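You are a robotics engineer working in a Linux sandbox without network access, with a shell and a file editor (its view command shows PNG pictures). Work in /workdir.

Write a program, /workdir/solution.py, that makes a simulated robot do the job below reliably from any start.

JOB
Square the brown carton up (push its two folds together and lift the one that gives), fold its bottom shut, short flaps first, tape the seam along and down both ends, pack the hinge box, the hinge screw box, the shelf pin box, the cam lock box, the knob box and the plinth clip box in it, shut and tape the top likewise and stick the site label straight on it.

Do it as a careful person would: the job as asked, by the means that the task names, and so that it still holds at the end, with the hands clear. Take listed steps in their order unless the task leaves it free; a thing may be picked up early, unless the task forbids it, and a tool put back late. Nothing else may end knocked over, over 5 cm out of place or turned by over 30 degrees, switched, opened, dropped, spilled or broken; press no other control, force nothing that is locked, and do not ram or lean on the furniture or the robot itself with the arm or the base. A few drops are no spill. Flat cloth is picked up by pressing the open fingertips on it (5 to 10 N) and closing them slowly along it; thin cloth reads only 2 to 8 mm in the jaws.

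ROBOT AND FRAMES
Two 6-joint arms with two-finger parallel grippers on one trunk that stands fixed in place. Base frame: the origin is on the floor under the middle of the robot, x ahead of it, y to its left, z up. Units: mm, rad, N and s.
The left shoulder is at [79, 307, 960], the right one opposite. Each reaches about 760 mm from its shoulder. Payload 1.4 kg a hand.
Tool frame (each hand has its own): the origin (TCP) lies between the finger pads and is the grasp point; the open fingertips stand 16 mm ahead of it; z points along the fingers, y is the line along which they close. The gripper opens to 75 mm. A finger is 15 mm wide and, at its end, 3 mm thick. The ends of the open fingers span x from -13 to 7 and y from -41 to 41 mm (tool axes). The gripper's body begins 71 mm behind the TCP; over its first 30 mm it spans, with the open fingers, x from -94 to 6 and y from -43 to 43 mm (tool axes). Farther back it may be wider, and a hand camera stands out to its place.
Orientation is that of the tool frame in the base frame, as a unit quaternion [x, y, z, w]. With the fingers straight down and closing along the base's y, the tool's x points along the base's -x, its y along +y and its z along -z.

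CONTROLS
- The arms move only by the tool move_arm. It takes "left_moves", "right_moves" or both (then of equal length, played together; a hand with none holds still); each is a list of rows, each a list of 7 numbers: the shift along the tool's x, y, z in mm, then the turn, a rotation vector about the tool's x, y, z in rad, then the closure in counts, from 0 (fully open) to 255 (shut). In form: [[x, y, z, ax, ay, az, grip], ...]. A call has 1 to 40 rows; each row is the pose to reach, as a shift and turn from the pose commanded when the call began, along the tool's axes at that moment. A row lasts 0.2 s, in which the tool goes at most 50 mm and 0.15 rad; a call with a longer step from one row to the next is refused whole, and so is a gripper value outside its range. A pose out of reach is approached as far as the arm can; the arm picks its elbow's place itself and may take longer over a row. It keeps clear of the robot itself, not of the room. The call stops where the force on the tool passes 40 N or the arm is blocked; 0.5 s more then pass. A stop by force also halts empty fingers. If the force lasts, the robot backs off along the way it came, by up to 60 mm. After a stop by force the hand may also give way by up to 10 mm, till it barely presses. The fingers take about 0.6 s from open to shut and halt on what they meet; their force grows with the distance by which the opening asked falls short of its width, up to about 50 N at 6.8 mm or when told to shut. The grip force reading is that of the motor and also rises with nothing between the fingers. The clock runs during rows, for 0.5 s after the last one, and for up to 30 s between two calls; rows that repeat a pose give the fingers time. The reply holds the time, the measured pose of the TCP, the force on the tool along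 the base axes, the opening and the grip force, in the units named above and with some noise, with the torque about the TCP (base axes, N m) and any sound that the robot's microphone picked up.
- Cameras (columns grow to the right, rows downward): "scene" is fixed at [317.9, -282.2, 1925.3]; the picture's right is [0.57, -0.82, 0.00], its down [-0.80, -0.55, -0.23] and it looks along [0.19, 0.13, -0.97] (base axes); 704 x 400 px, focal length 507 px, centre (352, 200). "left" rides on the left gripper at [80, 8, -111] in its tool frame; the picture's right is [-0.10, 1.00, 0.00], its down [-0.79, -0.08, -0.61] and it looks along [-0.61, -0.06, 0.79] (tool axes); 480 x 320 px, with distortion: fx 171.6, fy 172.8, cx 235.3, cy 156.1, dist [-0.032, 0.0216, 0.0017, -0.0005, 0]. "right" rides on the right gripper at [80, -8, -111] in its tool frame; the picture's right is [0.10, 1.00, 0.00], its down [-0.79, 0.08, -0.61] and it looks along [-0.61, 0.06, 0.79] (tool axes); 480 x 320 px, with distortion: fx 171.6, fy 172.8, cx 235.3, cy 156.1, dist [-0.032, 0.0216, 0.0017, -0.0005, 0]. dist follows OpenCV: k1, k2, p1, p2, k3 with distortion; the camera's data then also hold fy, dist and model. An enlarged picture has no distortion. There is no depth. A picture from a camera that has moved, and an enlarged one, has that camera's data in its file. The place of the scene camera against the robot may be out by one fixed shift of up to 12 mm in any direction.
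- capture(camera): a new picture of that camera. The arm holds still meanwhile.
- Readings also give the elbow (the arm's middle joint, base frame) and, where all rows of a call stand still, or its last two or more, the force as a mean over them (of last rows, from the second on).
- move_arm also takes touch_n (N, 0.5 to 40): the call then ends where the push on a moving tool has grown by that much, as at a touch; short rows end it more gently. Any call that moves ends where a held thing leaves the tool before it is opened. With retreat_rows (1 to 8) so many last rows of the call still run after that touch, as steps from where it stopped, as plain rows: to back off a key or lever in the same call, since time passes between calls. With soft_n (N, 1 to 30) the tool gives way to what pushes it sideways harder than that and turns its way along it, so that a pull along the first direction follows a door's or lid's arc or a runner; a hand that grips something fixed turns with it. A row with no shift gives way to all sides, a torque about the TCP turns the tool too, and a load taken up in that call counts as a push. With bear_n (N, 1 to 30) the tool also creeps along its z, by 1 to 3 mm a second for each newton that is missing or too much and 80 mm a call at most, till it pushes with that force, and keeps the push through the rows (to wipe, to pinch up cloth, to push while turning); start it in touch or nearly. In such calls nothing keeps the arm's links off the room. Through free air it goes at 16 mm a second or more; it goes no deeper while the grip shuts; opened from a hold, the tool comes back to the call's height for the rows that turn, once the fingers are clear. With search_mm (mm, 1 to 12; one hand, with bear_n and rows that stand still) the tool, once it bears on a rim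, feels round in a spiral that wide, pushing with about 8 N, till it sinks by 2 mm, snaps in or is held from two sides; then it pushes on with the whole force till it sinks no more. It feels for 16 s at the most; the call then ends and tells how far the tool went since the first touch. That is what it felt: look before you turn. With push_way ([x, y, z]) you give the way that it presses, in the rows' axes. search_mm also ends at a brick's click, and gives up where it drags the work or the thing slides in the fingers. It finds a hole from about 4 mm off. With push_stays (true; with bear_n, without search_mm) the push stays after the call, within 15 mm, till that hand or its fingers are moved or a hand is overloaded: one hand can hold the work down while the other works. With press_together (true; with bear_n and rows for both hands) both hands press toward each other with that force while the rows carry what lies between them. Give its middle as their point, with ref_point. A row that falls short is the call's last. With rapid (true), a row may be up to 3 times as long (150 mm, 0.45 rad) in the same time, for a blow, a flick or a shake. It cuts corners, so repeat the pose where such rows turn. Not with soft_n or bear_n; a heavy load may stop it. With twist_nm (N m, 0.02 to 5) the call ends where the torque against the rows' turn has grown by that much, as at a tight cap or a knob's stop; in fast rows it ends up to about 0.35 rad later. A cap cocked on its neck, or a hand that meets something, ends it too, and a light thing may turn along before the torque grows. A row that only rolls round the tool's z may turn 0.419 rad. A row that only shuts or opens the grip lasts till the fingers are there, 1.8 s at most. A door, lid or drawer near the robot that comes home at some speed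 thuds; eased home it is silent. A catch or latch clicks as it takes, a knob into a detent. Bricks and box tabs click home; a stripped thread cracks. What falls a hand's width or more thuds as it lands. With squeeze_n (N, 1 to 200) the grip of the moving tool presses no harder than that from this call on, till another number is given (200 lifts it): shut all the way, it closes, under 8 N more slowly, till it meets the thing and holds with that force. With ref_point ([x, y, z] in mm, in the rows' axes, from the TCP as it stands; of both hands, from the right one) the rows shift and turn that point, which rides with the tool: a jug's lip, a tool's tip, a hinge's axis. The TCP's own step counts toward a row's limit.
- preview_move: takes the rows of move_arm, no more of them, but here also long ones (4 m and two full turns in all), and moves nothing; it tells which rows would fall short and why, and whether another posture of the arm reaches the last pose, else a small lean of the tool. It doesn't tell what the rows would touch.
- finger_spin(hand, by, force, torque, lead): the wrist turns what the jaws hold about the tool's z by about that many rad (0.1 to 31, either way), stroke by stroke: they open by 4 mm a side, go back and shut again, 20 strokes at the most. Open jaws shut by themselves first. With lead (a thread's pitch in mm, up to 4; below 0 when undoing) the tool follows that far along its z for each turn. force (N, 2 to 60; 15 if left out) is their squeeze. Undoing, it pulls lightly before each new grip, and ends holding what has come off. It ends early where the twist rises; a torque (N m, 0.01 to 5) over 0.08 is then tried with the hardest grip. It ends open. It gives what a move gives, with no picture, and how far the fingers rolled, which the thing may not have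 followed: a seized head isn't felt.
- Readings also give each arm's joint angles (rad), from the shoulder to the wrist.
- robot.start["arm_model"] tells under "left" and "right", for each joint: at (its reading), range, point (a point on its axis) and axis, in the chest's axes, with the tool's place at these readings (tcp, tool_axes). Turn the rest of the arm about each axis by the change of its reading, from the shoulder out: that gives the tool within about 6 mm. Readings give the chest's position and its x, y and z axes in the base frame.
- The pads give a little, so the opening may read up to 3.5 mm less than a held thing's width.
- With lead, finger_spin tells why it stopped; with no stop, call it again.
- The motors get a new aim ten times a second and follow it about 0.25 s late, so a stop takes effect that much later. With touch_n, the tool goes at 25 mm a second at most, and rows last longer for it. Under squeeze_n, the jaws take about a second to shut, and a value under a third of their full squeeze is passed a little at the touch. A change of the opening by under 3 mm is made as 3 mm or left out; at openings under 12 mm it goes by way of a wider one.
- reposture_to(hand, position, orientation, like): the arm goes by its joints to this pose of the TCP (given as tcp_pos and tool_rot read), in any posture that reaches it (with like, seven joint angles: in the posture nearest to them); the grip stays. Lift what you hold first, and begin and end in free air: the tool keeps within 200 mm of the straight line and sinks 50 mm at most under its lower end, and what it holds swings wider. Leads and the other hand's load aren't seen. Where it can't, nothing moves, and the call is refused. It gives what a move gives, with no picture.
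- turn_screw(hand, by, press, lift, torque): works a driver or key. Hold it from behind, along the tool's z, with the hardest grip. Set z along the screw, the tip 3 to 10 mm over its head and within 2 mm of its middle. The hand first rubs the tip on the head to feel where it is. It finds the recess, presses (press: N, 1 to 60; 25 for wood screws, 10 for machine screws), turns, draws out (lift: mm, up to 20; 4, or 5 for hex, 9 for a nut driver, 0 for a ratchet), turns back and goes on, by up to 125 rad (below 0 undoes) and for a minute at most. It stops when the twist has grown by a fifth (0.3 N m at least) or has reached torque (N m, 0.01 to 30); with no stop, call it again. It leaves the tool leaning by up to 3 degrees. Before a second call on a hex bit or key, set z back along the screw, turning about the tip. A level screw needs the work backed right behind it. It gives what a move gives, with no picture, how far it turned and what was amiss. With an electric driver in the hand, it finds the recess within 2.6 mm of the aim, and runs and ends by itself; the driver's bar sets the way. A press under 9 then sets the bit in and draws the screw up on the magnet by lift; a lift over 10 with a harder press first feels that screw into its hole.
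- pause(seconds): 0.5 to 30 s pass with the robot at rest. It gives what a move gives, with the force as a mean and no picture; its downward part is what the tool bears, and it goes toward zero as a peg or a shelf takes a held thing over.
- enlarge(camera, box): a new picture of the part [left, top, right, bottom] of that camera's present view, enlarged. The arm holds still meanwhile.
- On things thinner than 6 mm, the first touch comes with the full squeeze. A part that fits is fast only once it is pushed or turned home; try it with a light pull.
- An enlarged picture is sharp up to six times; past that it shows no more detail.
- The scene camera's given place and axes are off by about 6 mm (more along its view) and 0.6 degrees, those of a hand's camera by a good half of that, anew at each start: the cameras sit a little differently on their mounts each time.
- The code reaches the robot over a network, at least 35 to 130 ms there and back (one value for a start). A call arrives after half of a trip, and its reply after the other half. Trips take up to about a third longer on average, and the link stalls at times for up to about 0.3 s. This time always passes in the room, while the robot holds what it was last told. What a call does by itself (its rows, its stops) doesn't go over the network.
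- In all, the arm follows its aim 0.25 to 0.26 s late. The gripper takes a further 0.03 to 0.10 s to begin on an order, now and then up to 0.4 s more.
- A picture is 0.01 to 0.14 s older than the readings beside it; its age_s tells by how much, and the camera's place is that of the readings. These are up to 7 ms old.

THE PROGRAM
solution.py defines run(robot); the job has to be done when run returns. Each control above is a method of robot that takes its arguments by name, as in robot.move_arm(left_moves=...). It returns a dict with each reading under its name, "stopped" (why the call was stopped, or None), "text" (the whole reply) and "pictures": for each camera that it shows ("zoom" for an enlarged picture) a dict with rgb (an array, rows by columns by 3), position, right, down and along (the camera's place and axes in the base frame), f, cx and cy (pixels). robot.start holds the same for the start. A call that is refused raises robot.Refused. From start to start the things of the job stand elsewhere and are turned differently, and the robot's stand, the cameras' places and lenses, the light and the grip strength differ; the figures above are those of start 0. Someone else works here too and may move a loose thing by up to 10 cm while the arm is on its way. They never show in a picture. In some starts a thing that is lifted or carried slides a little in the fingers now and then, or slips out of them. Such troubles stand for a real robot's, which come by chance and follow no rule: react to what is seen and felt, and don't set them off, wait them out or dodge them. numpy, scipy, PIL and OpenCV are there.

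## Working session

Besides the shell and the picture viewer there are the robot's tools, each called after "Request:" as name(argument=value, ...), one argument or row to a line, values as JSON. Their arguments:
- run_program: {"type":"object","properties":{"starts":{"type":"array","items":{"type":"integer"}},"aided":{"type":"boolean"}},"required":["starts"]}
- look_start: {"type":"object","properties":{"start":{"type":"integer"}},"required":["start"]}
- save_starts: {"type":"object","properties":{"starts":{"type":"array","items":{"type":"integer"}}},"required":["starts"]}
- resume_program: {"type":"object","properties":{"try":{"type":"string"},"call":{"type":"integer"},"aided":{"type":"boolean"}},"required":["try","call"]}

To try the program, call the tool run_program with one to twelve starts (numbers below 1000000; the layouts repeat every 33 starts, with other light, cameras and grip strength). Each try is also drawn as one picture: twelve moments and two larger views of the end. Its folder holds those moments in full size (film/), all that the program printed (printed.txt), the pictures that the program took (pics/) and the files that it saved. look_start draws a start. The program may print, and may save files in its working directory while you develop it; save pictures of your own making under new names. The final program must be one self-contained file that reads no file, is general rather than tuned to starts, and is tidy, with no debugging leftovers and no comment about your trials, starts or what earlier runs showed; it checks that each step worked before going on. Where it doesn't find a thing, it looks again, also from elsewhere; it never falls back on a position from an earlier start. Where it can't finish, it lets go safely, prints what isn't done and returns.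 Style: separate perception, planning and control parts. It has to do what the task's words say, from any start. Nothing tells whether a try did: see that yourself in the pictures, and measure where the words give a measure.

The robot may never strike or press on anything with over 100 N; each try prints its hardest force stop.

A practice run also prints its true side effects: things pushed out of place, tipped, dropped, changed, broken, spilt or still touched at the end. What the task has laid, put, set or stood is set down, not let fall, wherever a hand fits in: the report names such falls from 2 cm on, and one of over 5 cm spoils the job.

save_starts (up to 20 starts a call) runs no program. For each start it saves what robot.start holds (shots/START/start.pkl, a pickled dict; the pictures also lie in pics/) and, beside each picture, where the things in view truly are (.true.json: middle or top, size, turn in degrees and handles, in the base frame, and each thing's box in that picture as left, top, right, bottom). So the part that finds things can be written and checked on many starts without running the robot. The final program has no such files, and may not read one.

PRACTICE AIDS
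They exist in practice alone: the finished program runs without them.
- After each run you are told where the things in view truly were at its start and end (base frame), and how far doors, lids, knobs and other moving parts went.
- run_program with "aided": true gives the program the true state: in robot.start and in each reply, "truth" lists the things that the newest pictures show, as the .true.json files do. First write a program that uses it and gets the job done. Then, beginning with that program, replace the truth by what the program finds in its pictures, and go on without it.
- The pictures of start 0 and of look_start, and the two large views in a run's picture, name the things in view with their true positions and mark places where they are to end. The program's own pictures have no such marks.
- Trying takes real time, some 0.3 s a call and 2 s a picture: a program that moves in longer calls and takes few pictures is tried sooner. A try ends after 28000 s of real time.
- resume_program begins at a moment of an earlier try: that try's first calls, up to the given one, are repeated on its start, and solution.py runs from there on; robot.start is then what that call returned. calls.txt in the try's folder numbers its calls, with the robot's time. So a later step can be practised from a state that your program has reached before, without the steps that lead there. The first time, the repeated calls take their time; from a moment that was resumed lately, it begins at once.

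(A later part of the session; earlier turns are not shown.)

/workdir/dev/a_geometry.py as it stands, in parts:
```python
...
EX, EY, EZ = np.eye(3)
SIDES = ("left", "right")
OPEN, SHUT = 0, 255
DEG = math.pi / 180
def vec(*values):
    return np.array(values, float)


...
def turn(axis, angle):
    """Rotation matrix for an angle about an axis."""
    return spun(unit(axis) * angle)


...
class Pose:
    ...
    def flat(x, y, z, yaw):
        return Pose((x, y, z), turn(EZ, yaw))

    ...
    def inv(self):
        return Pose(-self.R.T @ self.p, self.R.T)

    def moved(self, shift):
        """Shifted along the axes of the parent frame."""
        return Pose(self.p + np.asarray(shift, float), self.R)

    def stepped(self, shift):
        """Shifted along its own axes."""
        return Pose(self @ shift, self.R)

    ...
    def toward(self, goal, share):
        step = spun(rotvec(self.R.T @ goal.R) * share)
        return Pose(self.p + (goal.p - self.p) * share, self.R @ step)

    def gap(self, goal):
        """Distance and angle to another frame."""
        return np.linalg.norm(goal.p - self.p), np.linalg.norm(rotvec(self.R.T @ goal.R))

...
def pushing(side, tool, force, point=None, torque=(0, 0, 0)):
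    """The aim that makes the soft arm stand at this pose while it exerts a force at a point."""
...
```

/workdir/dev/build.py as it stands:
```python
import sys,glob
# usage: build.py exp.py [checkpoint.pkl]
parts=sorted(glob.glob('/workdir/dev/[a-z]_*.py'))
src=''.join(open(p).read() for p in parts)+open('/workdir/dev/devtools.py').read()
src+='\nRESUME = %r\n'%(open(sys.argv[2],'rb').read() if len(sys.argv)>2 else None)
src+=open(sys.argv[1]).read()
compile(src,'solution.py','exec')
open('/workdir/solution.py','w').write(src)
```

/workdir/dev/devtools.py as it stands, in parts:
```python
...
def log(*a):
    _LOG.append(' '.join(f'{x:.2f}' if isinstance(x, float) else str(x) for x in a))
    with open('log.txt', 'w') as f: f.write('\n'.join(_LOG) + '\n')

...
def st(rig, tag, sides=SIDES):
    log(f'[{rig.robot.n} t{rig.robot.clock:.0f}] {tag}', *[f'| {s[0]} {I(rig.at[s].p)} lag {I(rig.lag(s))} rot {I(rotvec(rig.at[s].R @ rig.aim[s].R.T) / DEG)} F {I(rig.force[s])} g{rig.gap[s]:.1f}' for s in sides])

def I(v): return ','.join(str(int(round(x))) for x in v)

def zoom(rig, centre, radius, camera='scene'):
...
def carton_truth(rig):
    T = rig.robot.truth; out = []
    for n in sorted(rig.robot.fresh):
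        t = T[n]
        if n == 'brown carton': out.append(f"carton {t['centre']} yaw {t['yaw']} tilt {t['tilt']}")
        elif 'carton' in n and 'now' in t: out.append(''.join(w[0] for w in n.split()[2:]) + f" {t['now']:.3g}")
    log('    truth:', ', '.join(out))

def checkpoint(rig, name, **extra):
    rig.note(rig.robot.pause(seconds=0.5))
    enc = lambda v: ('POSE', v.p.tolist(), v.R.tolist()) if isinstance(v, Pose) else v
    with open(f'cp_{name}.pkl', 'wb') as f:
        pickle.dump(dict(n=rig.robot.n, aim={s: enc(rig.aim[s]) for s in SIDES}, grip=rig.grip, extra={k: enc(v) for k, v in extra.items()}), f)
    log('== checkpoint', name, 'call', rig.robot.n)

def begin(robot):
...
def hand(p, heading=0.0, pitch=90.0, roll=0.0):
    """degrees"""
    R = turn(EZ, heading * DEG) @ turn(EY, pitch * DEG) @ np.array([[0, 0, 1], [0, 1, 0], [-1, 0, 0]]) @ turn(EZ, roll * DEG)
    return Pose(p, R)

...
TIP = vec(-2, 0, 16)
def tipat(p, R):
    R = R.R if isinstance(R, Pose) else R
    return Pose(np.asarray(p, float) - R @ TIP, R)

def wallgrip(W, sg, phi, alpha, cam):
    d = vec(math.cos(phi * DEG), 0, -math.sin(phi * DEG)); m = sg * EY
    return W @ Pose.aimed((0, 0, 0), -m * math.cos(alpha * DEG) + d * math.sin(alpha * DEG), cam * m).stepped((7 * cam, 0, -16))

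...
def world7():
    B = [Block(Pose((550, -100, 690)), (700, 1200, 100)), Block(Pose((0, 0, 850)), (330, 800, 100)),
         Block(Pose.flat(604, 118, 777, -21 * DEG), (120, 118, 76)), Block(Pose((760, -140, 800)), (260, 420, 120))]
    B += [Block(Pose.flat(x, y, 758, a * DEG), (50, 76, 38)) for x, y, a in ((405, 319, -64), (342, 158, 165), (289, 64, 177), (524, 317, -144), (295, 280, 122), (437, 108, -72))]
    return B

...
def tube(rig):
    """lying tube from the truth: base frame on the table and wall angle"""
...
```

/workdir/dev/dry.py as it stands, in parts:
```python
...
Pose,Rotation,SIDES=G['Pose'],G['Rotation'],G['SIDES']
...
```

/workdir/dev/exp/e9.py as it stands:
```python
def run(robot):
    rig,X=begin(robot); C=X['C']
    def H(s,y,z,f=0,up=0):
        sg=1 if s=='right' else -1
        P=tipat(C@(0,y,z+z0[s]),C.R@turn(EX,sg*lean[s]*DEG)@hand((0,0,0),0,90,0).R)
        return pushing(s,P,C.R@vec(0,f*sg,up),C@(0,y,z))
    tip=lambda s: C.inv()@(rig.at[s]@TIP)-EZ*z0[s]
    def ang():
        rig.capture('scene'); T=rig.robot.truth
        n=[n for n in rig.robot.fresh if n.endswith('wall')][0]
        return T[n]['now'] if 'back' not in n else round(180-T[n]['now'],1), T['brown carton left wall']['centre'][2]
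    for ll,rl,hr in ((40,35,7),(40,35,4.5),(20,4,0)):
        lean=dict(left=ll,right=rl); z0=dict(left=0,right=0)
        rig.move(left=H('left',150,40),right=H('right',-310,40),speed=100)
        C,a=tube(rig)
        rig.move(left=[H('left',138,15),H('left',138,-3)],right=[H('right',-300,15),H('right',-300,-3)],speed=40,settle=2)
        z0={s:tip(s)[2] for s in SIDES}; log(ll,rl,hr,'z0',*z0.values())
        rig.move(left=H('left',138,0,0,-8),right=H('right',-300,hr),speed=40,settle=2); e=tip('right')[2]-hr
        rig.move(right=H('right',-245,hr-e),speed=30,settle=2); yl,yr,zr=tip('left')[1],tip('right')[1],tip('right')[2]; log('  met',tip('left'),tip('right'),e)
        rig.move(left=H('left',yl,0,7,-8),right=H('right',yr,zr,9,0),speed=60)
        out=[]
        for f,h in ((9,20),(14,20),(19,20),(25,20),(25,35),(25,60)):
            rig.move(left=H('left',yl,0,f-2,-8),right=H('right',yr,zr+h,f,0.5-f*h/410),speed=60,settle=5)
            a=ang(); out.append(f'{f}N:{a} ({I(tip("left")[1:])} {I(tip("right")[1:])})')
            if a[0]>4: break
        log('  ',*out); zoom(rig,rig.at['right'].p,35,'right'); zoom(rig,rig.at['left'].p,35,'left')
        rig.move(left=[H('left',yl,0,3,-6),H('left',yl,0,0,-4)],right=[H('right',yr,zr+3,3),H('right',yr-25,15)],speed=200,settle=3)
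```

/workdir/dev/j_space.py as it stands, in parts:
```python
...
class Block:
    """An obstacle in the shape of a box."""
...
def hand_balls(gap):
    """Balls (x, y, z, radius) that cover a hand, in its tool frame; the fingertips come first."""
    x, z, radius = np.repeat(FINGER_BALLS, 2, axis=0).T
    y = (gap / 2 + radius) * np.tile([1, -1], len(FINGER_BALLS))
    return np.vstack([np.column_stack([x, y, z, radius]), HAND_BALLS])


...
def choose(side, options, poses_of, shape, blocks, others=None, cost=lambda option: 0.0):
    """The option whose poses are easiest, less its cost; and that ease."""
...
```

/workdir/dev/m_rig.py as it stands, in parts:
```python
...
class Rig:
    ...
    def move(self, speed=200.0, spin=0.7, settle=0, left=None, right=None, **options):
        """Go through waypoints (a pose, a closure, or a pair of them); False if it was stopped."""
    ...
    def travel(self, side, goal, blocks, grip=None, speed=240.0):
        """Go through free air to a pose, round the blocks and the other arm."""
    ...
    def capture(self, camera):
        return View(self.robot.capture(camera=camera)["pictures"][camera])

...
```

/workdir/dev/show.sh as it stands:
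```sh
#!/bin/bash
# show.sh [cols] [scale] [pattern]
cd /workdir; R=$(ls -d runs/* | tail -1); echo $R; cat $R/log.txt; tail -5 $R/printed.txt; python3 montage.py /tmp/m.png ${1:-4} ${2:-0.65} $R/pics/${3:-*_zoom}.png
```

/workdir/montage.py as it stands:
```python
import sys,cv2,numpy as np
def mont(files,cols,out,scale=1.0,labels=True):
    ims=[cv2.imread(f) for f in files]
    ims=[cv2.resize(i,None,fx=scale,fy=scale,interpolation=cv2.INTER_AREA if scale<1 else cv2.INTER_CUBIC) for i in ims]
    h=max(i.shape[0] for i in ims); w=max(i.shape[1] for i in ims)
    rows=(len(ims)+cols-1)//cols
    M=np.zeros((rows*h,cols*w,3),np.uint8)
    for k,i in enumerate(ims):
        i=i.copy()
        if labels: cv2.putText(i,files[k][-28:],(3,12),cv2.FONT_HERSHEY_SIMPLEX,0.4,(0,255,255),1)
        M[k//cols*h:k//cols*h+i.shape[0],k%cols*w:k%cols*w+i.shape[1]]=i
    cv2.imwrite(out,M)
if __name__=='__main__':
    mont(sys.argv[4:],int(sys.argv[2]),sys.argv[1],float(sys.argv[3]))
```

View /tmp/m.png

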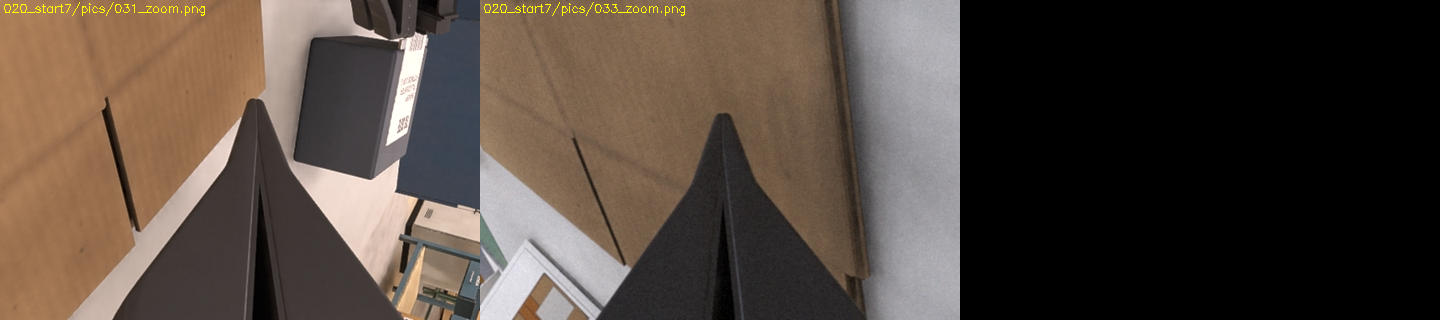

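```bash
cd /workdir/dev && sed -i 's/((40,35,7),(40,35,4.5),(20,4,0))/((35,4,2),(20,4,2),(35,15,8),(20,15,8),(20,15,6))/' exp/e9.py && python3 build.py exp/e9.py ../runs/009_start7/cp_met.pkl
```

```text
(no output)
```

Request:
resume_program(
  try="009_start7",
  call=6,
  aided=true,
)

```text
start 7: the program ran to its end; ended at 141 s after 111 calls; force stops 0; side effects: none; picture: runs/021_start7/film.png
truly, at the start (base frame, mm): brown carton middle [411.0, -120.0, 742.0], turned -90.0 degrees; hinge box middle [405.0, 319.0, 758.0], turned -64.0 degrees; brown carton inside top [366.0, -120.0, 828.0], turned -90.0 degrees; hinge screw box middle [342.0, 158.0, 756.0], turned 165.0 degrees; shelf pin box middle [289.0, 64.0, 754.0], turned 177.0 degrees; cam lock box middle [524.0, 317.0, 757.0], turned -144.0 degrees; knob box middle [295.0, 280.0, 759.0], turned 122.0 degrees; plinth clip box middle [437.0, 108.0, 757.0], turned -72.0 degrees; site label middle [580.0, 127.0, 815.0], turned -111.0 degrees; brown carton left bottom flap middle [321.0, -84.0, 749.0], turned to 0.0 degrees (shut 90.0, open 0.0); brown carton front bottom flap middle [317.0, -119.0, 742.0], turned to 0.0 degrees (shut 90.0, open 0.0); brown carton left wall middle [411.0, -85.0, 749.0], turned to 2.0 degrees (shut 90.0, open 0.0); brown carton back bottom flap middle [316.0, -289.0, 752.0], turned to 0.0 degrees (shut 90.0, open 0.0); brown carton left top flap middle [501.0, -86.0, 749.0], turned to 0.0 degrees (shut 90.0, open 0.0); brown carton front top flap middle [505.0, -121.0, 742.0], turned to 0.0 degrees (shut 90.0, open 0.0); brown carton back wall middle [410.0, -290.0, 752.0], turned to 178.0 degrees (shut 90.0, open 0.0)
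truly, at the end (base frame, mm): hinge box middle [401.0, 340.0, 758.0], turned -77.0 degrees; brown carton inside top [343.0, 137.0, 829.0], turned -81.0 degrees; hinge screw box middle [310.0, 289.0, 756.0], turned -166.0 degrees; shelf pin box middle [257.0, 274.0, 754.0], turned -172.0 degrees; cam lock box middle [524.0, 317.0, 757.0], turned -144.0 degrees; knob box middle [283.0, 342.0, 759.0], turned 104.0 degrees; plinth clip box middle [427.0, 295.0, 757.0], turned -81.0 degrees; site label middle [580.0, 127.0, 815.0], turned -111.0 degrees; brown carton left wall middle [381.0, 179.0, 753.0], turned to 4.7 degrees (shut 90.0, open 0.0); brown carton right wall middle [419.0, -59.0, 749.0], turned to 4.7 degrees (shut 90.0, open 0.0); brown carton left bottom flap middle [293.0, 165.0, 752.0], turned to 0.0 degrees (shut 90.0, open 0.0); brown carton left top flap middle [470.0, 193.0, 754.0], turned to -1.1 degrees (shut 90.0, open 0.0); brown carton right bottom flap middle [330.0, -72.0, 749.0], turned to -0.1 degrees (shut 90.0, open 0.0); brown carton back wall middle [413.0, -23.0, 760.0], turned to 175.3 degrees (shut 90.0, open 0.0); brown carton front bottom flap middle [294.0, 130.0, 742.0], turned to 0.4 degrees (shut 90.0, open 0.0); brown carton front top flap middle [480.0, 159.0, 743.0], turned to 1.1 degrees (shut 90.0, open 0.0)
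truly, parts that move: brown carton left bottom flap turns from 90 (shut) to 0 (open) degrees: 0 at the start, 0 to 0.3 on the way, 0 at the end; brown carton front bottom flap turns from 90 (shut) to 0 (open) degrees: 0 at the start, 0 to 1 on the way, 0.4 at the end; brown carton left wall turns from 90 (shut) to 0 (open) degrees: 2 at the start, 2 to 23.2 on the way, 4.7 at the end; brown carton back bottom flap turns from 90 (shut) to 0 (open) degrees: 0 at the start, 0 to 0.4 on the way, 0.4 at the end; brown carton left top flap turns from 90 (shut) to 0 (open) degrees: 0 at the start, -1.1 to 0.3 on the way, -1.1 at the end; brown carton front top flap turns from 90 (shut) to 0 (open) degrees: 0 at the start, 0 to 1.1 on the way, 1.1 at the end; brown carton back wall turns from 90 (shut) to 0 (open) degrees: 178 at the start, 156.8 to 178 on the way, 175.3 at the end; brown carton right wall turns from 90 (shut) to 0 (open) degrees: 2 at the start, 2 to 23.2 on the way, 4.7 at the end
```

```bash
cd /workdir && dev/show.sh 4 0.8
```

```text
runs/021_start7
    tube True 2.00 [410.0, -159.0, 750.0] [411.0, -74.0, 749.0] [-1.0, 0.01, 0.0]
35 4 2 z0 2.88 -0.26
  met [  1.8 139.9  -1.7] [   5.3 -274.     1.4] -1.21
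   9N:(2.0, 753.0) (138,0 -271,21) 14N:(2.0, 753.0) (136,0 -269,21) 19N:(2.0, 753.0) (135,1 -267,22) 25N:(2.0, 753.0) (134,2 -265,23) 25N:(2.0, 756.0) (134,2 -265,34) 25N:(2.0, 761.0) (134,2 -262,58)
    tube True 2.00 [408.0, -145.0, 750.0] [408.0, -60.0, 749.0] [-1.0, 0.0, 0.0]
20 4 2 z0 1.98 -0.05
  met [  2.1 137.6  -1.3] [   5.9 -276.4    3.2] -1.81
   9N:(2.0, 752.0) (134,0 -274,21) 14N:(2.0, 753.0) (133,1 -272,24) 19N:(2.0, 753.0) (131,1 -271,25) 25N:(10.0, 760.0) (129,2 -268,25)
    tube True 2.00 [408.0, -134.0, 750.0] [407.0, -49.0, 749.0] [-1.0, -0.01, 0.0]
35 15 8 z0 10.61 -0.86
  met [  4.9 139.6  -2.6] [   6.  -270.1    6.8] -1.40
   9N:(2.0, 752.0) (137,-1 -266,25) 14N:(2.0, 749.0) (108,4 -201,43) 19N:(2.0, 749.0) (88,16 -179,51) 25N:(2.0, 749.0) (67,29 -153,64) 25N:(2.0, 749.0) (67,29 -153,72) 25N:(2.0, 749.0) (67,29 -154,94)
    tube True 2.00 [408.0, -63.0, 750.0] [402.0, 22.0, 749.0] [-1.0, -0.07, 0.0]
20 15 8 z0 13.57 -0.24
  met [  3.  139.4  -5.2] [   2.2 -259.7    7.9] -2.23
   9N:(2.0, 753.0) (122,-1 -234,27) 14N:(2.0, 755.0) (100,6 -208,36) 19N:(2.0, 757.0) (73,18 -179,47) 25N:(2.0, 749.0) (44,35 -147,62) 25N:(2.0, 749.0) (44,35 -147,74) 25N:(2.0, 749.0) (44,35 -147,94)
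    tube True 2.00 [399.0, 68.0, 750.0] [386.0, 152.0, 749.0] [-0.99, -0.15, 0.0]
20 15 6 z0 13.63 0.45
  met [ -1.9 146.7  -7.5] [  -3.7 -260.9    4.5] -4.43
   9N:(2.0, 752.0) (147,-9 -256,22) 14N:(2.0, 753.0) (146,-8 -253,25) 19N:(2.0, 753.0) (145,-8 -252,26) 25N:(2.0, 753.0) (144,-8 -250,26) 25N:(2.0, 755.0) (144,-8 -249,33) 25N:(23.2, 779.0) (143,-7 -240,65)
```

View /tmp/m.png

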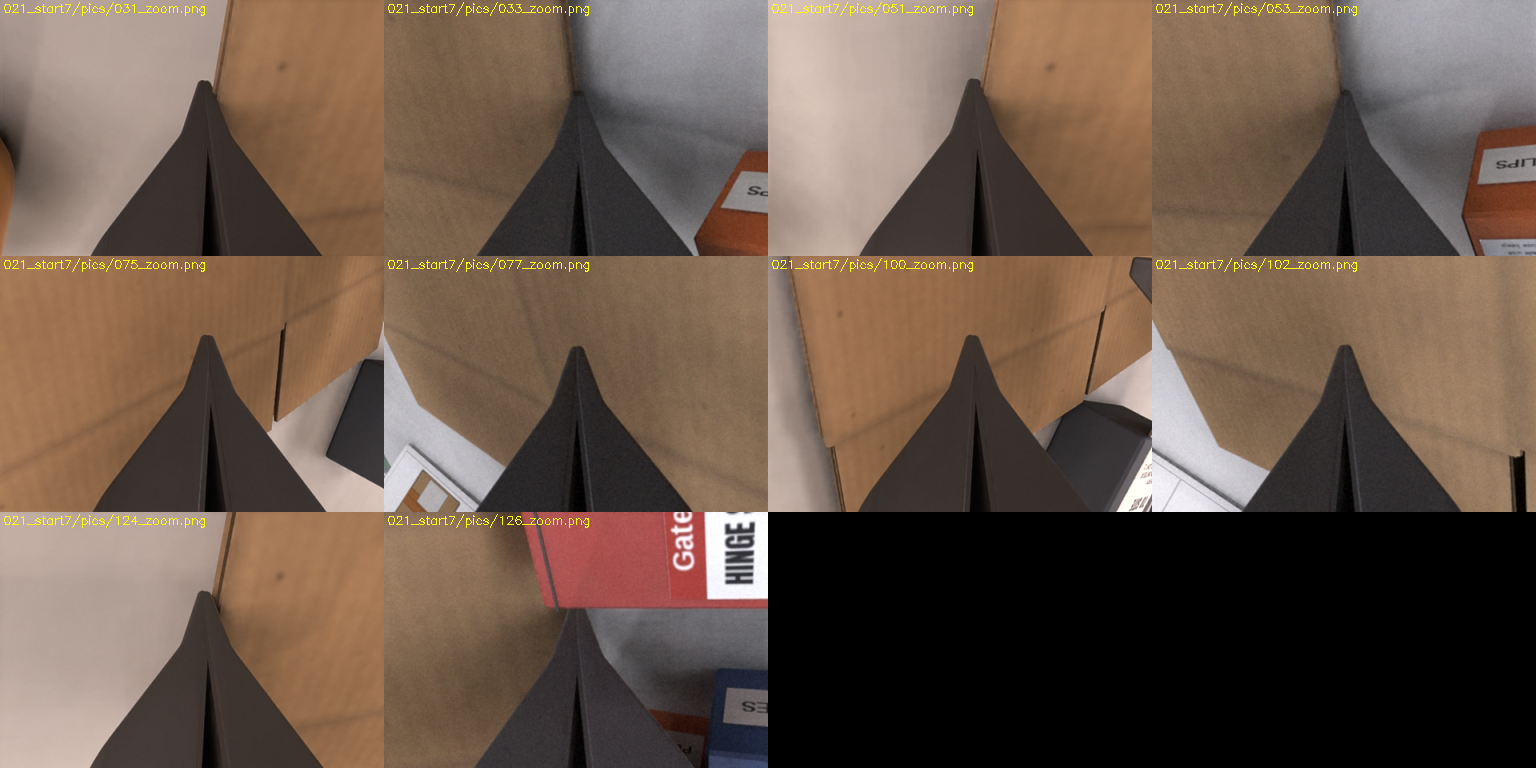

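```bash
cd /workdir/dev && python3 - <<'E'
s=open('exp/e9.py').read()
s=s.replace("for ll,rl,hr in ((35,4,2),(20,4,2),(35,15,8),(20,15,8),(20,15,6)):","for ll,rl,hr,xl,xr in ((3,14,1,-75,-75),(3,8,1,-75,-75),(20,14,1,-30,-75),(3,14,1,-95,-95),(20,4,1,-75,-75)):")
s=s.replace("lean=dict(left=ll,right=rl);","lean=dict(left=ll,right=rl); xs=dict(left=xl,right=xr);").replace("C@(0,y,z","C@(xs[s],y,z")
s=s.replace("((9,20),(14,20),(19,20),(25,20),(25,35),(25,60))","((8,25),(11,25),(14,25),(18,25),(23,25))").replace("hand((0,0,0),0,90,0)","hand((0,0,0),0,84,0)")
open('exp/e9.py','w').write(s)
E
python3 build.py exp/e9.py ../runs/009_start7/cp_met.pkl
```

```text
(no output)
```

Request:
resume_program(
  try="009_start7",
  call=6,
  aided=true,
)

```text
start 7: the program ran to its end; ended at 131 s after 105 calls; force stops 0; side effects: none; picture: runs/022_start7/film.png
truly, at the start (base frame, mm): brown carton middle [411.0, -120.0, 742.0], turned -90.0 degrees; hinge box middle [405.0, 319.0, 758.0], turned -64.0 degrees; brown carton inside top [366.0, -120.0, 828.0], turned -90.0 degrees; hinge screw box middle [342.0, 158.0, 756.0], turned 165.0 degrees; shelf pin box middle [289.0, 64.0, 754.0], turned 177.0 degrees; cam lock box middle [524.0, 317.0, 757.0], turned -144.0 degrees; knob box middle [295.0, 280.0, 759.0], turned 122.0 degrees; plinth clip box middle [437.0, 108.0, 757.0], turned -72.0 degrees; site label middle [580.0, 127.0, 815.0], turned -111.0 degrees; brown carton left bottom flap middle [321.0, -84.0, 749.0], turned to 0.0 degrees (shut 90.0, open 0.0); brown carton front bottom flap middle [317.0, -119.0, 742.0], turned to 0.0 degrees (shut 90.0, open 0.0); brown carton left wall middle [411.0, -85.0, 749.0], turned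 to 2.0 degrees (shut 90.0, open 0.0); brown carton back bottom flap middle [316.0, -289.0, 752.0], turned to 0.0 degrees (shut 90.0, open 0.0); brown carton left top flap middle [501.0, -86.0, 749.0], turned to 0.0 degrees (shut 90.0, open 0.0); brown carton front top flap middle [505.0, -121.0, 742.0], turned to 0.0 degrees (shut 90.0, open 0.0); brown carton back wall middle [410.0, -290.0, 752.0], turned to 178.0 degrees (shut 90.0, open 0.0)
truly, at the end (base frame, mm): hinge box middle [405.0, 319.0, 758.0], turned -64.0 degrees; brown carton inside top [385.0, -42.0, 828.0], turned -95.0 degrees; hinge screw box middle [342.0, 158.0, 756.0], turned 165.0 degrees; shelf pin box middle [293.0, 113.0, 754.0], turned -166.0 degrees; cam lock box middle [524.0, 317.0, 757.0], turned -144.0 degrees; knob box middle [295.0, 280.0, 759.0], turned 122.0 degrees; plinth clip box middle [437.0, 109.0, 757.0], turned -73.0 degrees; site label middle [580.0, 127.0, 815.0], turned -111.0 degrees; brown carton left bottom flap middle [343.0, -2.0, 748.0], turned to 0.3 degrees (shut 90.0, open 0.0); brown carton right bottom flap middle [321.0, -241.0, 745.0], turned to 0.0 degrees (shut 90.0, open 0.0); brown carton left wall middle [433.0, -11.0, 749.0], turned to 2.0 degrees (shut 90.0, open 0.0); brown carton front bottom flap middle [336.0, -37.0, 742.0], turned to 0.0 degrees (shut 90.0, open 0.0); brown carton back bottom flap middle [320.0, -206.0, 751.0], turned to 0.1 degrees (shut 90.0, open 0.0); brown carton back wall middle [413.0, -215.0, 752.0], turned to 178.0 degrees (shut 90.0, open 0.0); brown carton left top flap middle [522.0, -19.0, 749.0], turned to -0.1 degrees (shut 90.0, open 0.0); brown carton front top flap middle [523.0, -55.0, 742.0], turned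 to 0.5 degrees (shut 90.0, open 0.0)
truly, parts that move: brown carton left bottom flap turns from 90 (shut) to 0 (open) degrees: 0 at the start, 0 to 0.5 on the way, 0.3 at the end; brown carton front bottom flap turns from 90 (shut) to 0 (open) degrees: 0 at the start, -0.2 to 0.1 on the way, 0 at the end; brown carton left wall turns from 90 (shut) to 0 (open) degrees: 2 at the start, 2 to 2 on the way, 2 at the end; brown carton back bottom flap turns from 90 (shut) to 0 (open) degrees: 0 at the start, -0.4 to 0.2 on the way, 0.1 at the end; brown carton left top flap turns from 90 (shut) to 0 (open) degrees: 0 at the start, -0.2 to 0.1 on the way, -0.1 at the end; brown carton front top flap turns from 90 (shut) to 0 (open) degrees: 0 at the start, 0 to 0.6 on the way, 0.5 at the end; brown carton back wall turns from 90 (shut) to 0 (open) degrees: 178 at the start, 178 to 178 on the way, 178 at the end; brown carton right wall turns from 90 (shut) to 0 (open) degrees: 2 at the start, 2 to 2 on the way, 2 at the end
```

```bash
cd /workdir && dev/show.sh 4 0.8 | grep -v tube
```

```text
runs/022_start7
3 14 1 z0 1.25 -0.04
  met [-72.9 137.2  -0.8] [ -68.1 -273.6    0.8] -0.59
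   8N:(2.0, 754.0) (134,0 -272,24) 11N:(2.0, 754.0) (133,0 -271,25) 14N:(2.0, 754.0) (132,0 -270,26) 18N:(2.0, 754.0) (130,1 -269,26) 23N:(2.0, 754.0) (129,1 -268,27)
3 8 1 z0 1.04 0.37
  met [-74.1 137.5  -0.6] [ -65.9 -274.3    1.1] -0.70
   8N:(2.0, 754.0) (134,0 -273,25) 11N:(2.0, 754.0) (133,0 -272,26) 14N:(2.0, 754.0) (132,0 -270,28) 18N:(2.0, 754.0) (131,1 -270,28) 23N:(2.0, 754.0) (129,1 -268,28)
20 14 1 z0 1.86 -0.23
  met [-28.3 139.4  -1. ] [ -74.  -274.     0.8] -0.41
   8N:(2.0, 754.0) (135,0 -272,24) 11N:(2.0, 754.0) (134,0 -271,25) 14N:(2.0, 754.0) (134,0 -270,25) 18N:(2.0, 754.0) (132,1 -269,27) 23N:(2.0, 754.0) (131,1 -267,26)
3 14 1 z0 0.93 -0.22
  met [-94.9 138.2  -1. ] [ -92.2 -273.3    1. ] -0.62
   8N:(2.0, 754.0) (135,0 -272,25) 11N:(2.0, 754.0) (134,0 -271,26) 14N:(2.0, 754.0) (133,0 -270,26) 18N:(2.0, 754.0) (131,1 -269,27) 23N:(2.0, 754.0) (130,1 -268,28)
20 4 1 z0 1.66 0.36
  met [-73.9 140.8  -0.9] [ -74.7 -270.9    1.4] -0.52
   8N:(2.0, 754.0) (137,0 -268,25) 11N:(2.0, 754.0) (137,0 -267,26) 14N:(2.0, 754.0) (136,0 -266,27) 18N:(2.0, 754.0) (135,1 -265,28) 23N:(2.0, 755.0) (133,1 -263,30)
```

View /tmp/m.png

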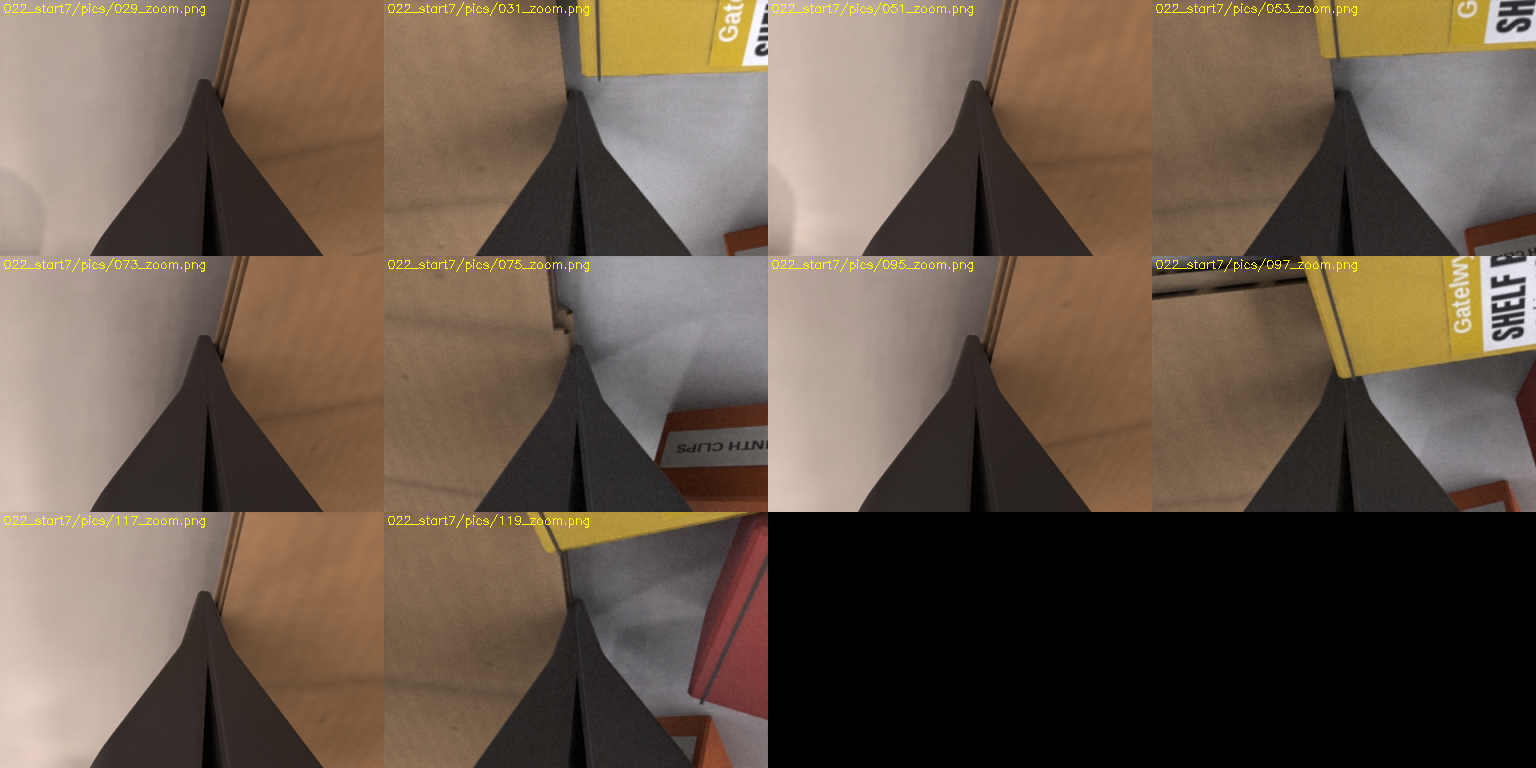

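```bash
cd /workdir/dev && cat > exp/e9.py <<'E'
def run(robot):
    rig,X=begin(robot); C=X['C']
    def H(s,y,z,f=0,up=0):
        sg=1 if s=='right' else -1
        P=tipat(C@(-20,y,z+z0[s]),C.R@turn(EX,sg*lean[s]*DEG)@hand((0,0,0),0,90,0).R)
        return pushing(s,P,C.R@vec(0,f*sg,up),C@(-20,y,z))
    tip=lambda s: C.inv()@(rig.at[s]@TIP)-EZ*z0[s]
    def ang():
        rig.capture('scene'); T=rig.robot.truth
        n=[n for n in rig.robot.fresh if n.endswith('wall')][0]
        return T[n]['now'] if 'back' not in n else round(180-T[n]['now'],1)
    for ll,gl,rl,hr in ((30,5,4,1),(30,9,4,1),(20,0,14,7),(20,0,14,9),(30,5,14,8)):
        lean=dict(left=ll,right=rl); z0=dict(left=0,right=0)
        rig.move(left=(H('left',150,40),int(255-gl*3.4)),right=H('right',-305,40),speed=100)
        rig.move(left=[H('left',146,15),H('left',146,4),H('left',118,3),H('left',128,3),H('left',128,-2)],right=[H('right',-305,15),H('right',-305,15),H('right',-305,-3)],speed=40,settle=2)
        z0={s:tip(s)[2] for s in SIDES}; log(ll,rig.gap['left'],rl,hr,'z0',*z0.values())
        rig.move(left=H('left',128,0,0,-8),right=H('right',-303,hr),speed=40,settle=2); e=tip('right')[2]-hr
        rig.move(right=H('right',-255,hr-e),speed=30,settle=2); yl,yr,zr=tip('left')[1],tip('right')[1],tip('right')[2]; log('  met',tip('left'),tip('right'),e)
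        zoom(rig,rig.at['right']@TIP,15,'right'); zoom(rig,rig.at['left']@TIP,15,'left')
        rig.move(left=H('left',yl,0,7,-8),right=H('right',yr,zr,9,0),speed=60)
        out=[]
        for f in (9,13,17,21,25,29):
            h=22
            rig.move(left=H('left',yl,0,f-2,-8),right=H('right',yr,zr+h,f,0.5-f*h/410),speed=60,settle=5)
            a=ang(); out.append(f'{f}N:{a} ({I(tip("left")[1:])} {I(tip("right")[1:])})')
            if a>4 or tip('right')[1]>yr+25: break
        log('  ',*out)
        rig.move(left=[H('left',yl,0,3,-6),H('left',yl,0,0,-4)],right=[H('right',yr,zr+3,3),H('right',yr-25,15)],speed=200,settle=3)
E
python3 build.py exp/e9.py ../runs/009_start7/cp_met.pkl
```

```text
(no output)
```

Request:
resume_program(
  try="009_start7",
  call=6,
  aided=true,
)

```text
start 7: the program ran to its end; ended at 115 s after 86 calls; force stops 0; side effects: site carton left is still touched; picture: runs/023_start7/film.png
truly, at the start (base frame, mm): brown carton middle [411.0, -120.0, 742.0], turned -90.0 degrees; hinge box middle [405.0, 319.0, 758.0], turned -64.0 degrees; brown carton inside top [366.0, -120.0, 828.0], turned -90.0 degrees; hinge screw box middle [342.0, 158.0, 756.0], turned 165.0 degrees; shelf pin box middle [289.0, 64.0, 754.0], turned 177.0 degrees; cam lock box middle [524.0, 317.0, 757.0], turned -144.0 degrees; knob box middle [295.0, 280.0, 759.0], turned 122.0 degrees; plinth clip box middle [437.0, 108.0, 757.0], turned -72.0 degrees; site label middle [580.0, 127.0, 815.0], turned -111.0 degrees; brown carton left bottom flap middle [321.0, -84.0, 749.0], turned to 0.0 degrees (shut 90.0, open 0.0); brown carton front bottom flap middle [317.0, -119.0, 742.0], turned to 0.0 degrees (shut 90.0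, open 0.0); brown carton left wall middle [411.0, -85.0, 749.0], turned to 2.0 degrees (shut 90.0, open 0.0); brown carton back bottom flap middle [316.0, -289.0, 752.0], turned to 0.0 degrees (shut 90.0, open 0.0); brown carton left top flap middle [501.0, -86.0, 749.0], turned to 0.0 degrees (shut 90.0, open 0.0); brown carton front top flap middle [505.0, -121.0, 742.0], turned to 0.0 degrees (shut 90.0, open 0.0); brown carton back wall middle [410.0, -290.0, 752.0], turned to 178.0 degrees (shut 90.0, open 0.0)
truly, at the end (base frame, mm): brown carton middle [409.0, -123.0, 743.0], turned -88.0 degrees; hinge box middle [405.0, 319.0, 758.0], turned -64.0 degrees; brown carton inside top [365.0, -125.0, 829.0], turned -88.0 degrees; hinge screw box middle [342.0, 158.0, 756.0], turned 165.0 degrees; shelf pin box middle [289.0, 64.0, 754.0], turned 177.0 degrees; cam lock box middle [524.0, 317.0, 757.0], turned -144.0 degrees; knob box middle [295.0, 280.0, 759.0], turned 122.0 degrees; plinth clip box middle [437.0, 108.0, 757.0], turned -72.0 degrees; site label middle [580.0, 127.0, 815.0], turned -111.0 degrees; brown carton left wall middle [408.0, -88.0, 750.0], turned to 2.0 degrees (shut 90.0, open 0.0); red tape gun middle [453.0, -515.0, 769.0], turned 1.0 degrees; brown carton right wall middle [416.0, -328.0, 744.0], turned to 2.0 degrees (shut 90.0, open 0.0); brown carton left bottom flap middle [318.0, -91.0, 750.0], turned to 0.1 degrees (shut 90.0, open 0.0); brown carton right bottom flap middle [326.0, -331.0, 744.0], turned to -0.1 degrees (shut 90.0, open 0.0); brown carton left top flap middle [498.0, -85.0, 750.0], turned to 0.1 degrees (shut 90.0, open 0.0); brown carton back wall middle [415.0, -293.0, 751.0], turned to 178.0 degrees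 (shut 90.0, open 0.0)
truly, parts that move: brown carton left bottom flap turns from 90 (shut) to 0 (open) degrees: 0 at the start, 0 to 0.1 on the way, 0.1 at the end; brown carton front bottom flap turns from 90 (shut) to 0 (open) degrees: 0 at the start, 0 to 0 on the way, 0 at the end; brown carton left wall turns from 90 (shut) to 0 (open) degrees: 2 at the start, 2 to 10.6 on the way, 2 at the end; brown carton back bottom flap turns from 90 (shut) to 0 (open) degrees: 0 at the start, 0 to 0.2 on the way, 0.2 at the end; brown carton left top flap turns from 90 (shut) to 0 (open) degrees: 0 at the start, 0 to 0.1 on the way, 0.1 at the end; brown carton front top flap turns from 90 (shut) to 0 (open) degrees: 0 at the start, 0 to 0 on the way, 0 at the end; brown carton back wall turns from 90 (shut) to 0 (open) degrees: 178 at the start, 169.4 to 178 on the way, 178 at the end; brown carton right wall turns from 90 (shut) to 0 (open) degrees: 2 at the start, 2 to 10.6 on the way, 2 at the end
```

```bash
cd /workdir && dev/show.sh 6 0.55 | grep -v tube
```

```text
runs/023_start7
30 5.90 4 1 z0 4.52 -0.05
  met [-17.2 126.   -1.9] [  -9.6 -292.     1.9] -0.60
   9N:2.0 (123,0 -290,23) 13N:2.0 (122,0 -288,23) 17N:2.0 (121,1 -287,23) 21N:2.0 (119,1 -285,23) 25N:2.0 (119,1 -283,24) 29N:2.1 (118,2 -282,24)
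30 9.40 4 1 z0 5.22 -0.17
  met [-17.6 126.2  -1.2] [  -7.4 -292.9    3.1] -0.60
   9N:2.0 (124,0 -289,23) 13N:2.0 (123,0 -287,25) 17N:2.0 (122,1 -286,25) 21N:2.1 (121,2 -284,26) 25N:2.1 (120,2 -283,26) 29N:2.1 (119,3 -281,26)
20 0.00 14 7 z0 2.22 0.18
  met [-20.1 126.5  -1.4] [ -12.  -287.4    8.4] -2.10
   9N:3.4 (122,0 -286,28) 13N:9.7 (121,0 -283,31)
20 0.00 14 9 z0 2.22 0.16
  met [-18.7 125.2  -1.3] [  -8.  -288.4    8.3] -2.12
   9N:2.8 (121,0 -287,29) 13N:10.6 (120,0 -284,33)
30 5.90 14 8 z0 4.31 0.25
  met [-17.2 125.2  -1.5] [ -11.2 -291.3    9. ] -0.21
   9N:2.0 (122,0 -290,29) 13N:9.3 (121,0 -287,31)
```

```bash
cd /workdir/dev
sed -i 's/((30,5,4,1),(30,9,4,1),(20,0,14,7),(20,0,14,9),(30,5,14,8))/((20,0,14,4),(20,0,14,6),(20,0,6,8),(45,0,14,8),(20,0,14,10),(20,0,14,11.5))/; s/(9,13,17,21,25,29)/(9,12,15,19)/; /zoom(rig/d' exp/e9.py; python3 build.py exp/e9.py ../runs/009_start7/cp_met.pkl
```

```text
(no output)
```

Request:
resume_program(
  try="009_start7",
  call=6,
  aided=true,
)

```text
start 7: the program ran to its end; ended at 113 s after 62 calls; force stops 0; side effects: none; picture: runs/024_start7/film.png
truly, at the start (base frame, mm): brown carton middle [411.0, -120.0, 742.0], turned -90.0 degrees; hinge box middle [405.0, 319.0, 758.0], turned -64.0 degrees; brown carton inside top [366.0, -120.0, 828.0], turned -90.0 degrees; hinge screw box middle [342.0, 158.0, 756.0], turned 165.0 degrees; shelf pin box middle [289.0, 64.0, 754.0], turned 177.0 degrees; cam lock box middle [524.0, 317.0, 757.0], turned -144.0 degrees; knob box middle [295.0, 280.0, 759.0], turned 122.0 degrees; plinth clip box middle [437.0, 108.0, 757.0], turned -72.0 degrees; site label middle [580.0, 127.0, 815.0], turned -111.0 degrees; brown carton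 left bottom flap middle [321.0, -84.0, 749.0], turned to 0.0 degrees (shut 90.0, open 0.0); brown carton front bottom flap middle [317.0, -119.0, 742.0], turned to 0.0 degrees (shut 90.0, open 0.0); brown carton left wall middle [411.0, -85.0, 749.0], turned to 2.0 degrees (shut 90.0, open 0.0); brown carton back bottom flap middle [316.0, -289.0, 752.0], turned to 0.0 degrees (shut 90.0, open 0.0); brown carton left top flap middle [501.0, -86.0, 749.0], turned to 0.0 degrees (shut 90.0, open 0.0); brown carton front top flap middle [505.0, -121.0, 742.0], turned to 0.0 degrees (shut 90.0, open 0.0); brown carton back wall middle [410.0, -290.0, 752.0], turned to 178.0 degrees (shut 90.0, open 0.0)
truly, at the end (base frame, mm): brown carton middle [409.0, -119.0, 742.0], turned -88.0 degrees; hinge box middle [405.0, 319.0, 758.0], turned -64.0 degrees; brown carton inside top [365.0, -120.0, 828.0], turned -88.0 degrees; hinge screw box middle [342.0, 158.0, 756.0], turned 165.0 degrees; shelf pin box middle [289.0, 64.0, 754.0], turned 177.0 degrees; cam lock box middle [524.0, 317.0, 757.0], turned -144.0 degrees; knob box middle [295.0, 280.0, 759.0], turned 122.0 degrees; plinth clip box middle [437.0, 108.0, 757.0], turned -72.0 degrees; site label middle [580.0, 127.0, 815.0], turned -111.0 degrees; brown carton right wall middle [415.0, -324.0, 745.0], turned to 2.0 degrees (shut 90.0, open 0.0); brown carton left wall middle [408.0, -84.0, 749.0], turned to 2.0 degrees (shut 90.0, open 0.0); brown carton right bottom flap middle [326.0, -327.0, 745.0], turned to -0.0 degrees (shut 90.0, open 0.0); brown carton left bottom flap middle [318.0, -87.0, 749.0], turned to 0.0 degrees (shut 90.0, open 0.0); brown carton back wall middle [414.0, -289.0, 752.0],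 turned to 178.0 degrees (shut 90.0, open 0.0); red tape gun middle [453.0, -515.0, 769.0], turned 1.0 degrees; brown carton back bottom flap middle [321.0, -292.0, 751.0], turned to 0.2 degrees (shut 90.0, open 0.0)
truly, parts that move: brown carton left bottom flap turns from 90 (shut) to 0 (open) degrees: 0 at the start, 0 to 0 on the way, 0 at the end; brown carton front bottom flap turns from 90 (shut) to 0 (open) degrees: 0 at the start, 0 to 0.1 on the way, 0.1 at the end; brown carton left wall turns from 90 (shut) to 0 (open) degrees: 2 at the start, 2 to 9.8 on the way, 2 at the end; brown carton back bottom flap turns from 90 (shut) to 0 (open) degrees: 0 at the start, 0 to 0.2 on the way, 0.2 at the end; brown carton left top flap turns from 90 (shut) to 0 (open) degrees: 0 at the start, 0 to 0 on the way, 0 at the end; brown carton front top flap turns from 90 (shut) to 0 (open) degrees: 0 at the start, 0 to 0 on the way, 0 at the end; brown carton back wall turns from 90 (shut) to 0 (open) degrees: 178 at the start, 170.2 to 178 on the way, 178 at the end; brown carton right wall turns from 90 (shut) to 0 (open) degrees: 2 at the start, 2 to 9.8 on the way, 2 at the end
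```

```bash
cd /workdir && cat $(ls -d runs/* | tail -1)/log.txt
```

```text
20 0.00 14 4 z0 4.33 -0.45
  met [-17.5 128.3  -3.5] [  -9.6 -285.4    3. ] -2.80
   9N:2.0 (125,-2 -284,24) 12N:2.0 (124,-2 -283,25) 15N:2.0 (123,-2 -282,25) 19N:2.0 (121,-1 -280,25)
20 0.00 14 6 z0 2.18 0.26
  met [-20.  127.6  -1.4] [ -10.6 -286.7    8.2] -3.40
   9N:3.7 (123,0 -285,28) 12N:9.6 (123,0 -283,30)
20 0.00 6 8 z0 2.22 0.39
  met [-18.4 126.7  -1.4] [ -11.1 -288.1    8.9] -1.31
   9N:2.0 (122,0 -286,28) 12N:4.9 (121,0 -285,30)
45 0.00 14 8 z0 3.50 -0.52
  met [-17.  126.9  -2.3] [ -11.6 -287.3    8.8] -2.31
   9N:2.3 (123,-1 -286,29) 12N:9.8 (123,0 -283,32)
20 0.00 14 10 z0 2.11 -0.52
  met [-19.1 126.7  -1.3] [  -9.4 -287.6   10. ] -2.80
   9N:2.0 (122,0 -286,29) 12N:9.6 (121,0 -284,32)
20 0.00 14 11.50 z0 2.40 0.46
  met [-20.3 125.7  -1.5] [ -20.9 -256.    13. ] -1.60
   9N:2.0 (122,0 -210,43)
```

```bash
cd /workdir/dev
cat > exp/e8.py <<'E'
import itertools
def turn_over(rig,B,K0,K1,a,b,look,f=9):
    """K0,K1: flat frames at the walls' centre before/after; a: height before, b: height after"""
    def Kp(t,up=10):
        P=K0.toward(K1,t); P.p[2]=740+a*math.cos(t*math.pi/2)+b*math.sin(t*math.pi/2)+up
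        return Pose(P.p,P.R@turn(EY,t*math.pi/2))
    path=[Kp(0,0)]+[Kp(t) for t in (.25,.5,.75)]+[Kp(1,0)]
    size=(272,230,178) if a<100 else (178,230,272)
    def pose(s,par,K,off=0):
        sg=1 if s=='left' else -1; W=K.stepped((0,(124+off)*sg,0))
        if s=='right': return wallgrip(W,sg,par[0],par[1],-1)
        return tipat(W.p,wallgrip(W,sg,par[0],par[1],1).R@turn(EZ,par[2]*DEG))
    par={}
    for s,opts in (('right',itertools.product(range(-10,50,5),(35,40,45))),('left',itertools.product(range(0,70,10),(30,45),range(-180,180,30)))):
        par[s],e=choose(s,list(opts),lambda o:[pose(s,o,k) for k in path],hand_balls(0 if s=='left' else 70)[8:],[B+[Block(k,size)] for k in path]); log('plan',s,e,par[s])
    def G(s,K,off=0,f=0):
        sg=1 if s=='left' else -1
        return pushing(s,pose(s,par[s],K,off),-sg*f*K.R[:,1],K@(0,124*sg,0))
    def both(L,**k): return rig.move(**{s:[G(s,*x) for x in L] for s in SIDES},**k)
    BB=B+[Block(path[0],vec(*size)+(0,40,0))]
    rig.travel('left',G('left',path[0],40),BB,SHUT); rig.travel('right',G('right',path[0],40),BB,17)
    both([(path[0],14),(path[0],-4),(path[0],0,f)],speed=40,settle=2); look('sq')
    both([(Kp(t),0,f) for t in np.linspace(0,.5,6)],speed=100,spin=.5,settle=2); look('half')
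    both([(Kp(t),0,f) for t in np.linspace(.5,1,6)],speed=100,spin=.5,settle=2); look('up')
    both([(Kp(1,-4),0,f)],speed=40,settle=2)
    both([(Kp(1,-4),0,0),(Kp(1,-4),40)],speed=80); look('free')
    BB=B+[Block(path[-1],vec(*size)+(0,40,0))]
    rig.travel('left',hand((330,200,1000),0,70),BB); rig.travel('right',hand((330,-560,1000),-45,70),BB); look('away')
def run(robot):
    rig,X=begin(robot); C=Pose.flat(410,-119,740,-1*DEG)
    B=world7()+[Block(Pose((440,-525,769)),(330,125,58))]
    def look(tag): st(rig,tag); zoom(rig,(410,-200,860),220); carton_truth(rig)
    def L(C,y,z,lean=45): return tipat(C@(0,y,z),C.R@turn(EX,-lean*DEG)@hand((0,0,0),0,80,0).R)
    def arc(C,a,lean=20,r=155,gap=0):
        y,z=-120-r*math.cos(a*DEG)-5*math.sin(a*DEG),4+r*math.sin(a*DEG)-5*math.cos(a*DEG)
        return (tipat(C@(0,y,z),C.R@turn(EX,lean*DEG)@hand((0,0,0),0,85,0).R).stepped((0,gap/2,0)),int(255-gap*3.4))
    rig.move(left=[L(C,140,30),L(C,128,10)],right=[arc(C,50)[0].moved((0,0,90)),arc(C,50)],speed=100)
    rig.move(right=[arc(C,a) for a in range(50,91,10)],speed=80)
    C=C.stepped((0,-50,0))
    rig.move(left=L(C,128,10),right=arc(C,90),speed=60)
    rig.move(right=[arc(C,90,gap=g) for g in (25,50,75)]+[arc(C,100,12,150,75),arc(C,108,10,149,75)],speed=50); look('fork')
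    rig.move(left=[L(C,190,60),L(C,300,170)])
    rig.move(right=[arc(C,a,10,np.interp(a,(108,143),(149,140)),75) for a in (115,125,135,143)],speed=80,settle=8); look('over')
    rig.move(right=[arc(C,a,10,r,75) for a,r in ((135,145),(120,152),(100,160),(85,165),(85,200))],speed=80); look('back')
    C,a=tube(rig)
    checkpoint(rig,'sq2',C=C)
    turn_over(rig,B,C.stepped((0,-85*math.cos(a),0)),Pose.flat(420,-200,0,-10*DEG),89,136,look)
    checkpoint(rig,'stand')
E
python3 build.py exp/e8.py ../runs/012_start7/cp_sq.pkl && time python3 dry.py
```

```text
plan right -0.31810810398883754 (30, 45)
plan left 1.0 (30, 30, -150)Traceback (most recent call last):
  File "/workdir/dev/dry.py", line 28, in <module>
    f=Fake(); G['run'](f); print('dry ok',round(f.clock),'s')
              ~~~~~~~~^^^
  File "/workdir/solution.py", line 629, in run
    turn_over(rig,B,C.stepped((0,-85*math.cos(a),0)),Pose.flat(420,-200,0,-10*DEG),89,136,look)
    ~~~~~~~~~^^^^^^^^^^^^^^^^^^^^^^^^^^^^^^^^^^^^^^^^^^^^^^^^^^^^^^^^^^^^^^^^^^^^^^^^^^^^^^^^^^
  File "/workdir/solution.py", line 606, in turn_over
    both([(Kp(t),0,f) for t in np.linspace(.5,1,6)],speed=100,spin=.5,settle=2); look('up')
    ~~~~^^^^^^^^^^^^^^^^^^^^^^^^^^^^^^^^^^^^^^^^^^^^^^^^^^^^^^^^^^^^^^^^^^^^^^^
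  File "/workdir/solution.py", line 601, in both
    def both(L,**k): return rig.move(**{s:[G(s,*x) for x in L] for s in SIDES},**k)
                            ~~~~~~~~^^^^^^^^^^^^^^^^^^^^^^^^^^^^^^^^^^^^^^^^^^^^^^^
  File "/workdir/solution.py", line 348, in move
    raise Trouble(f"the {side} hand cannot reach that far")
Trouble: the right hand cannot reach that far

real	0m2.314s
user	0m1.591s
sys	0m0.173s
```

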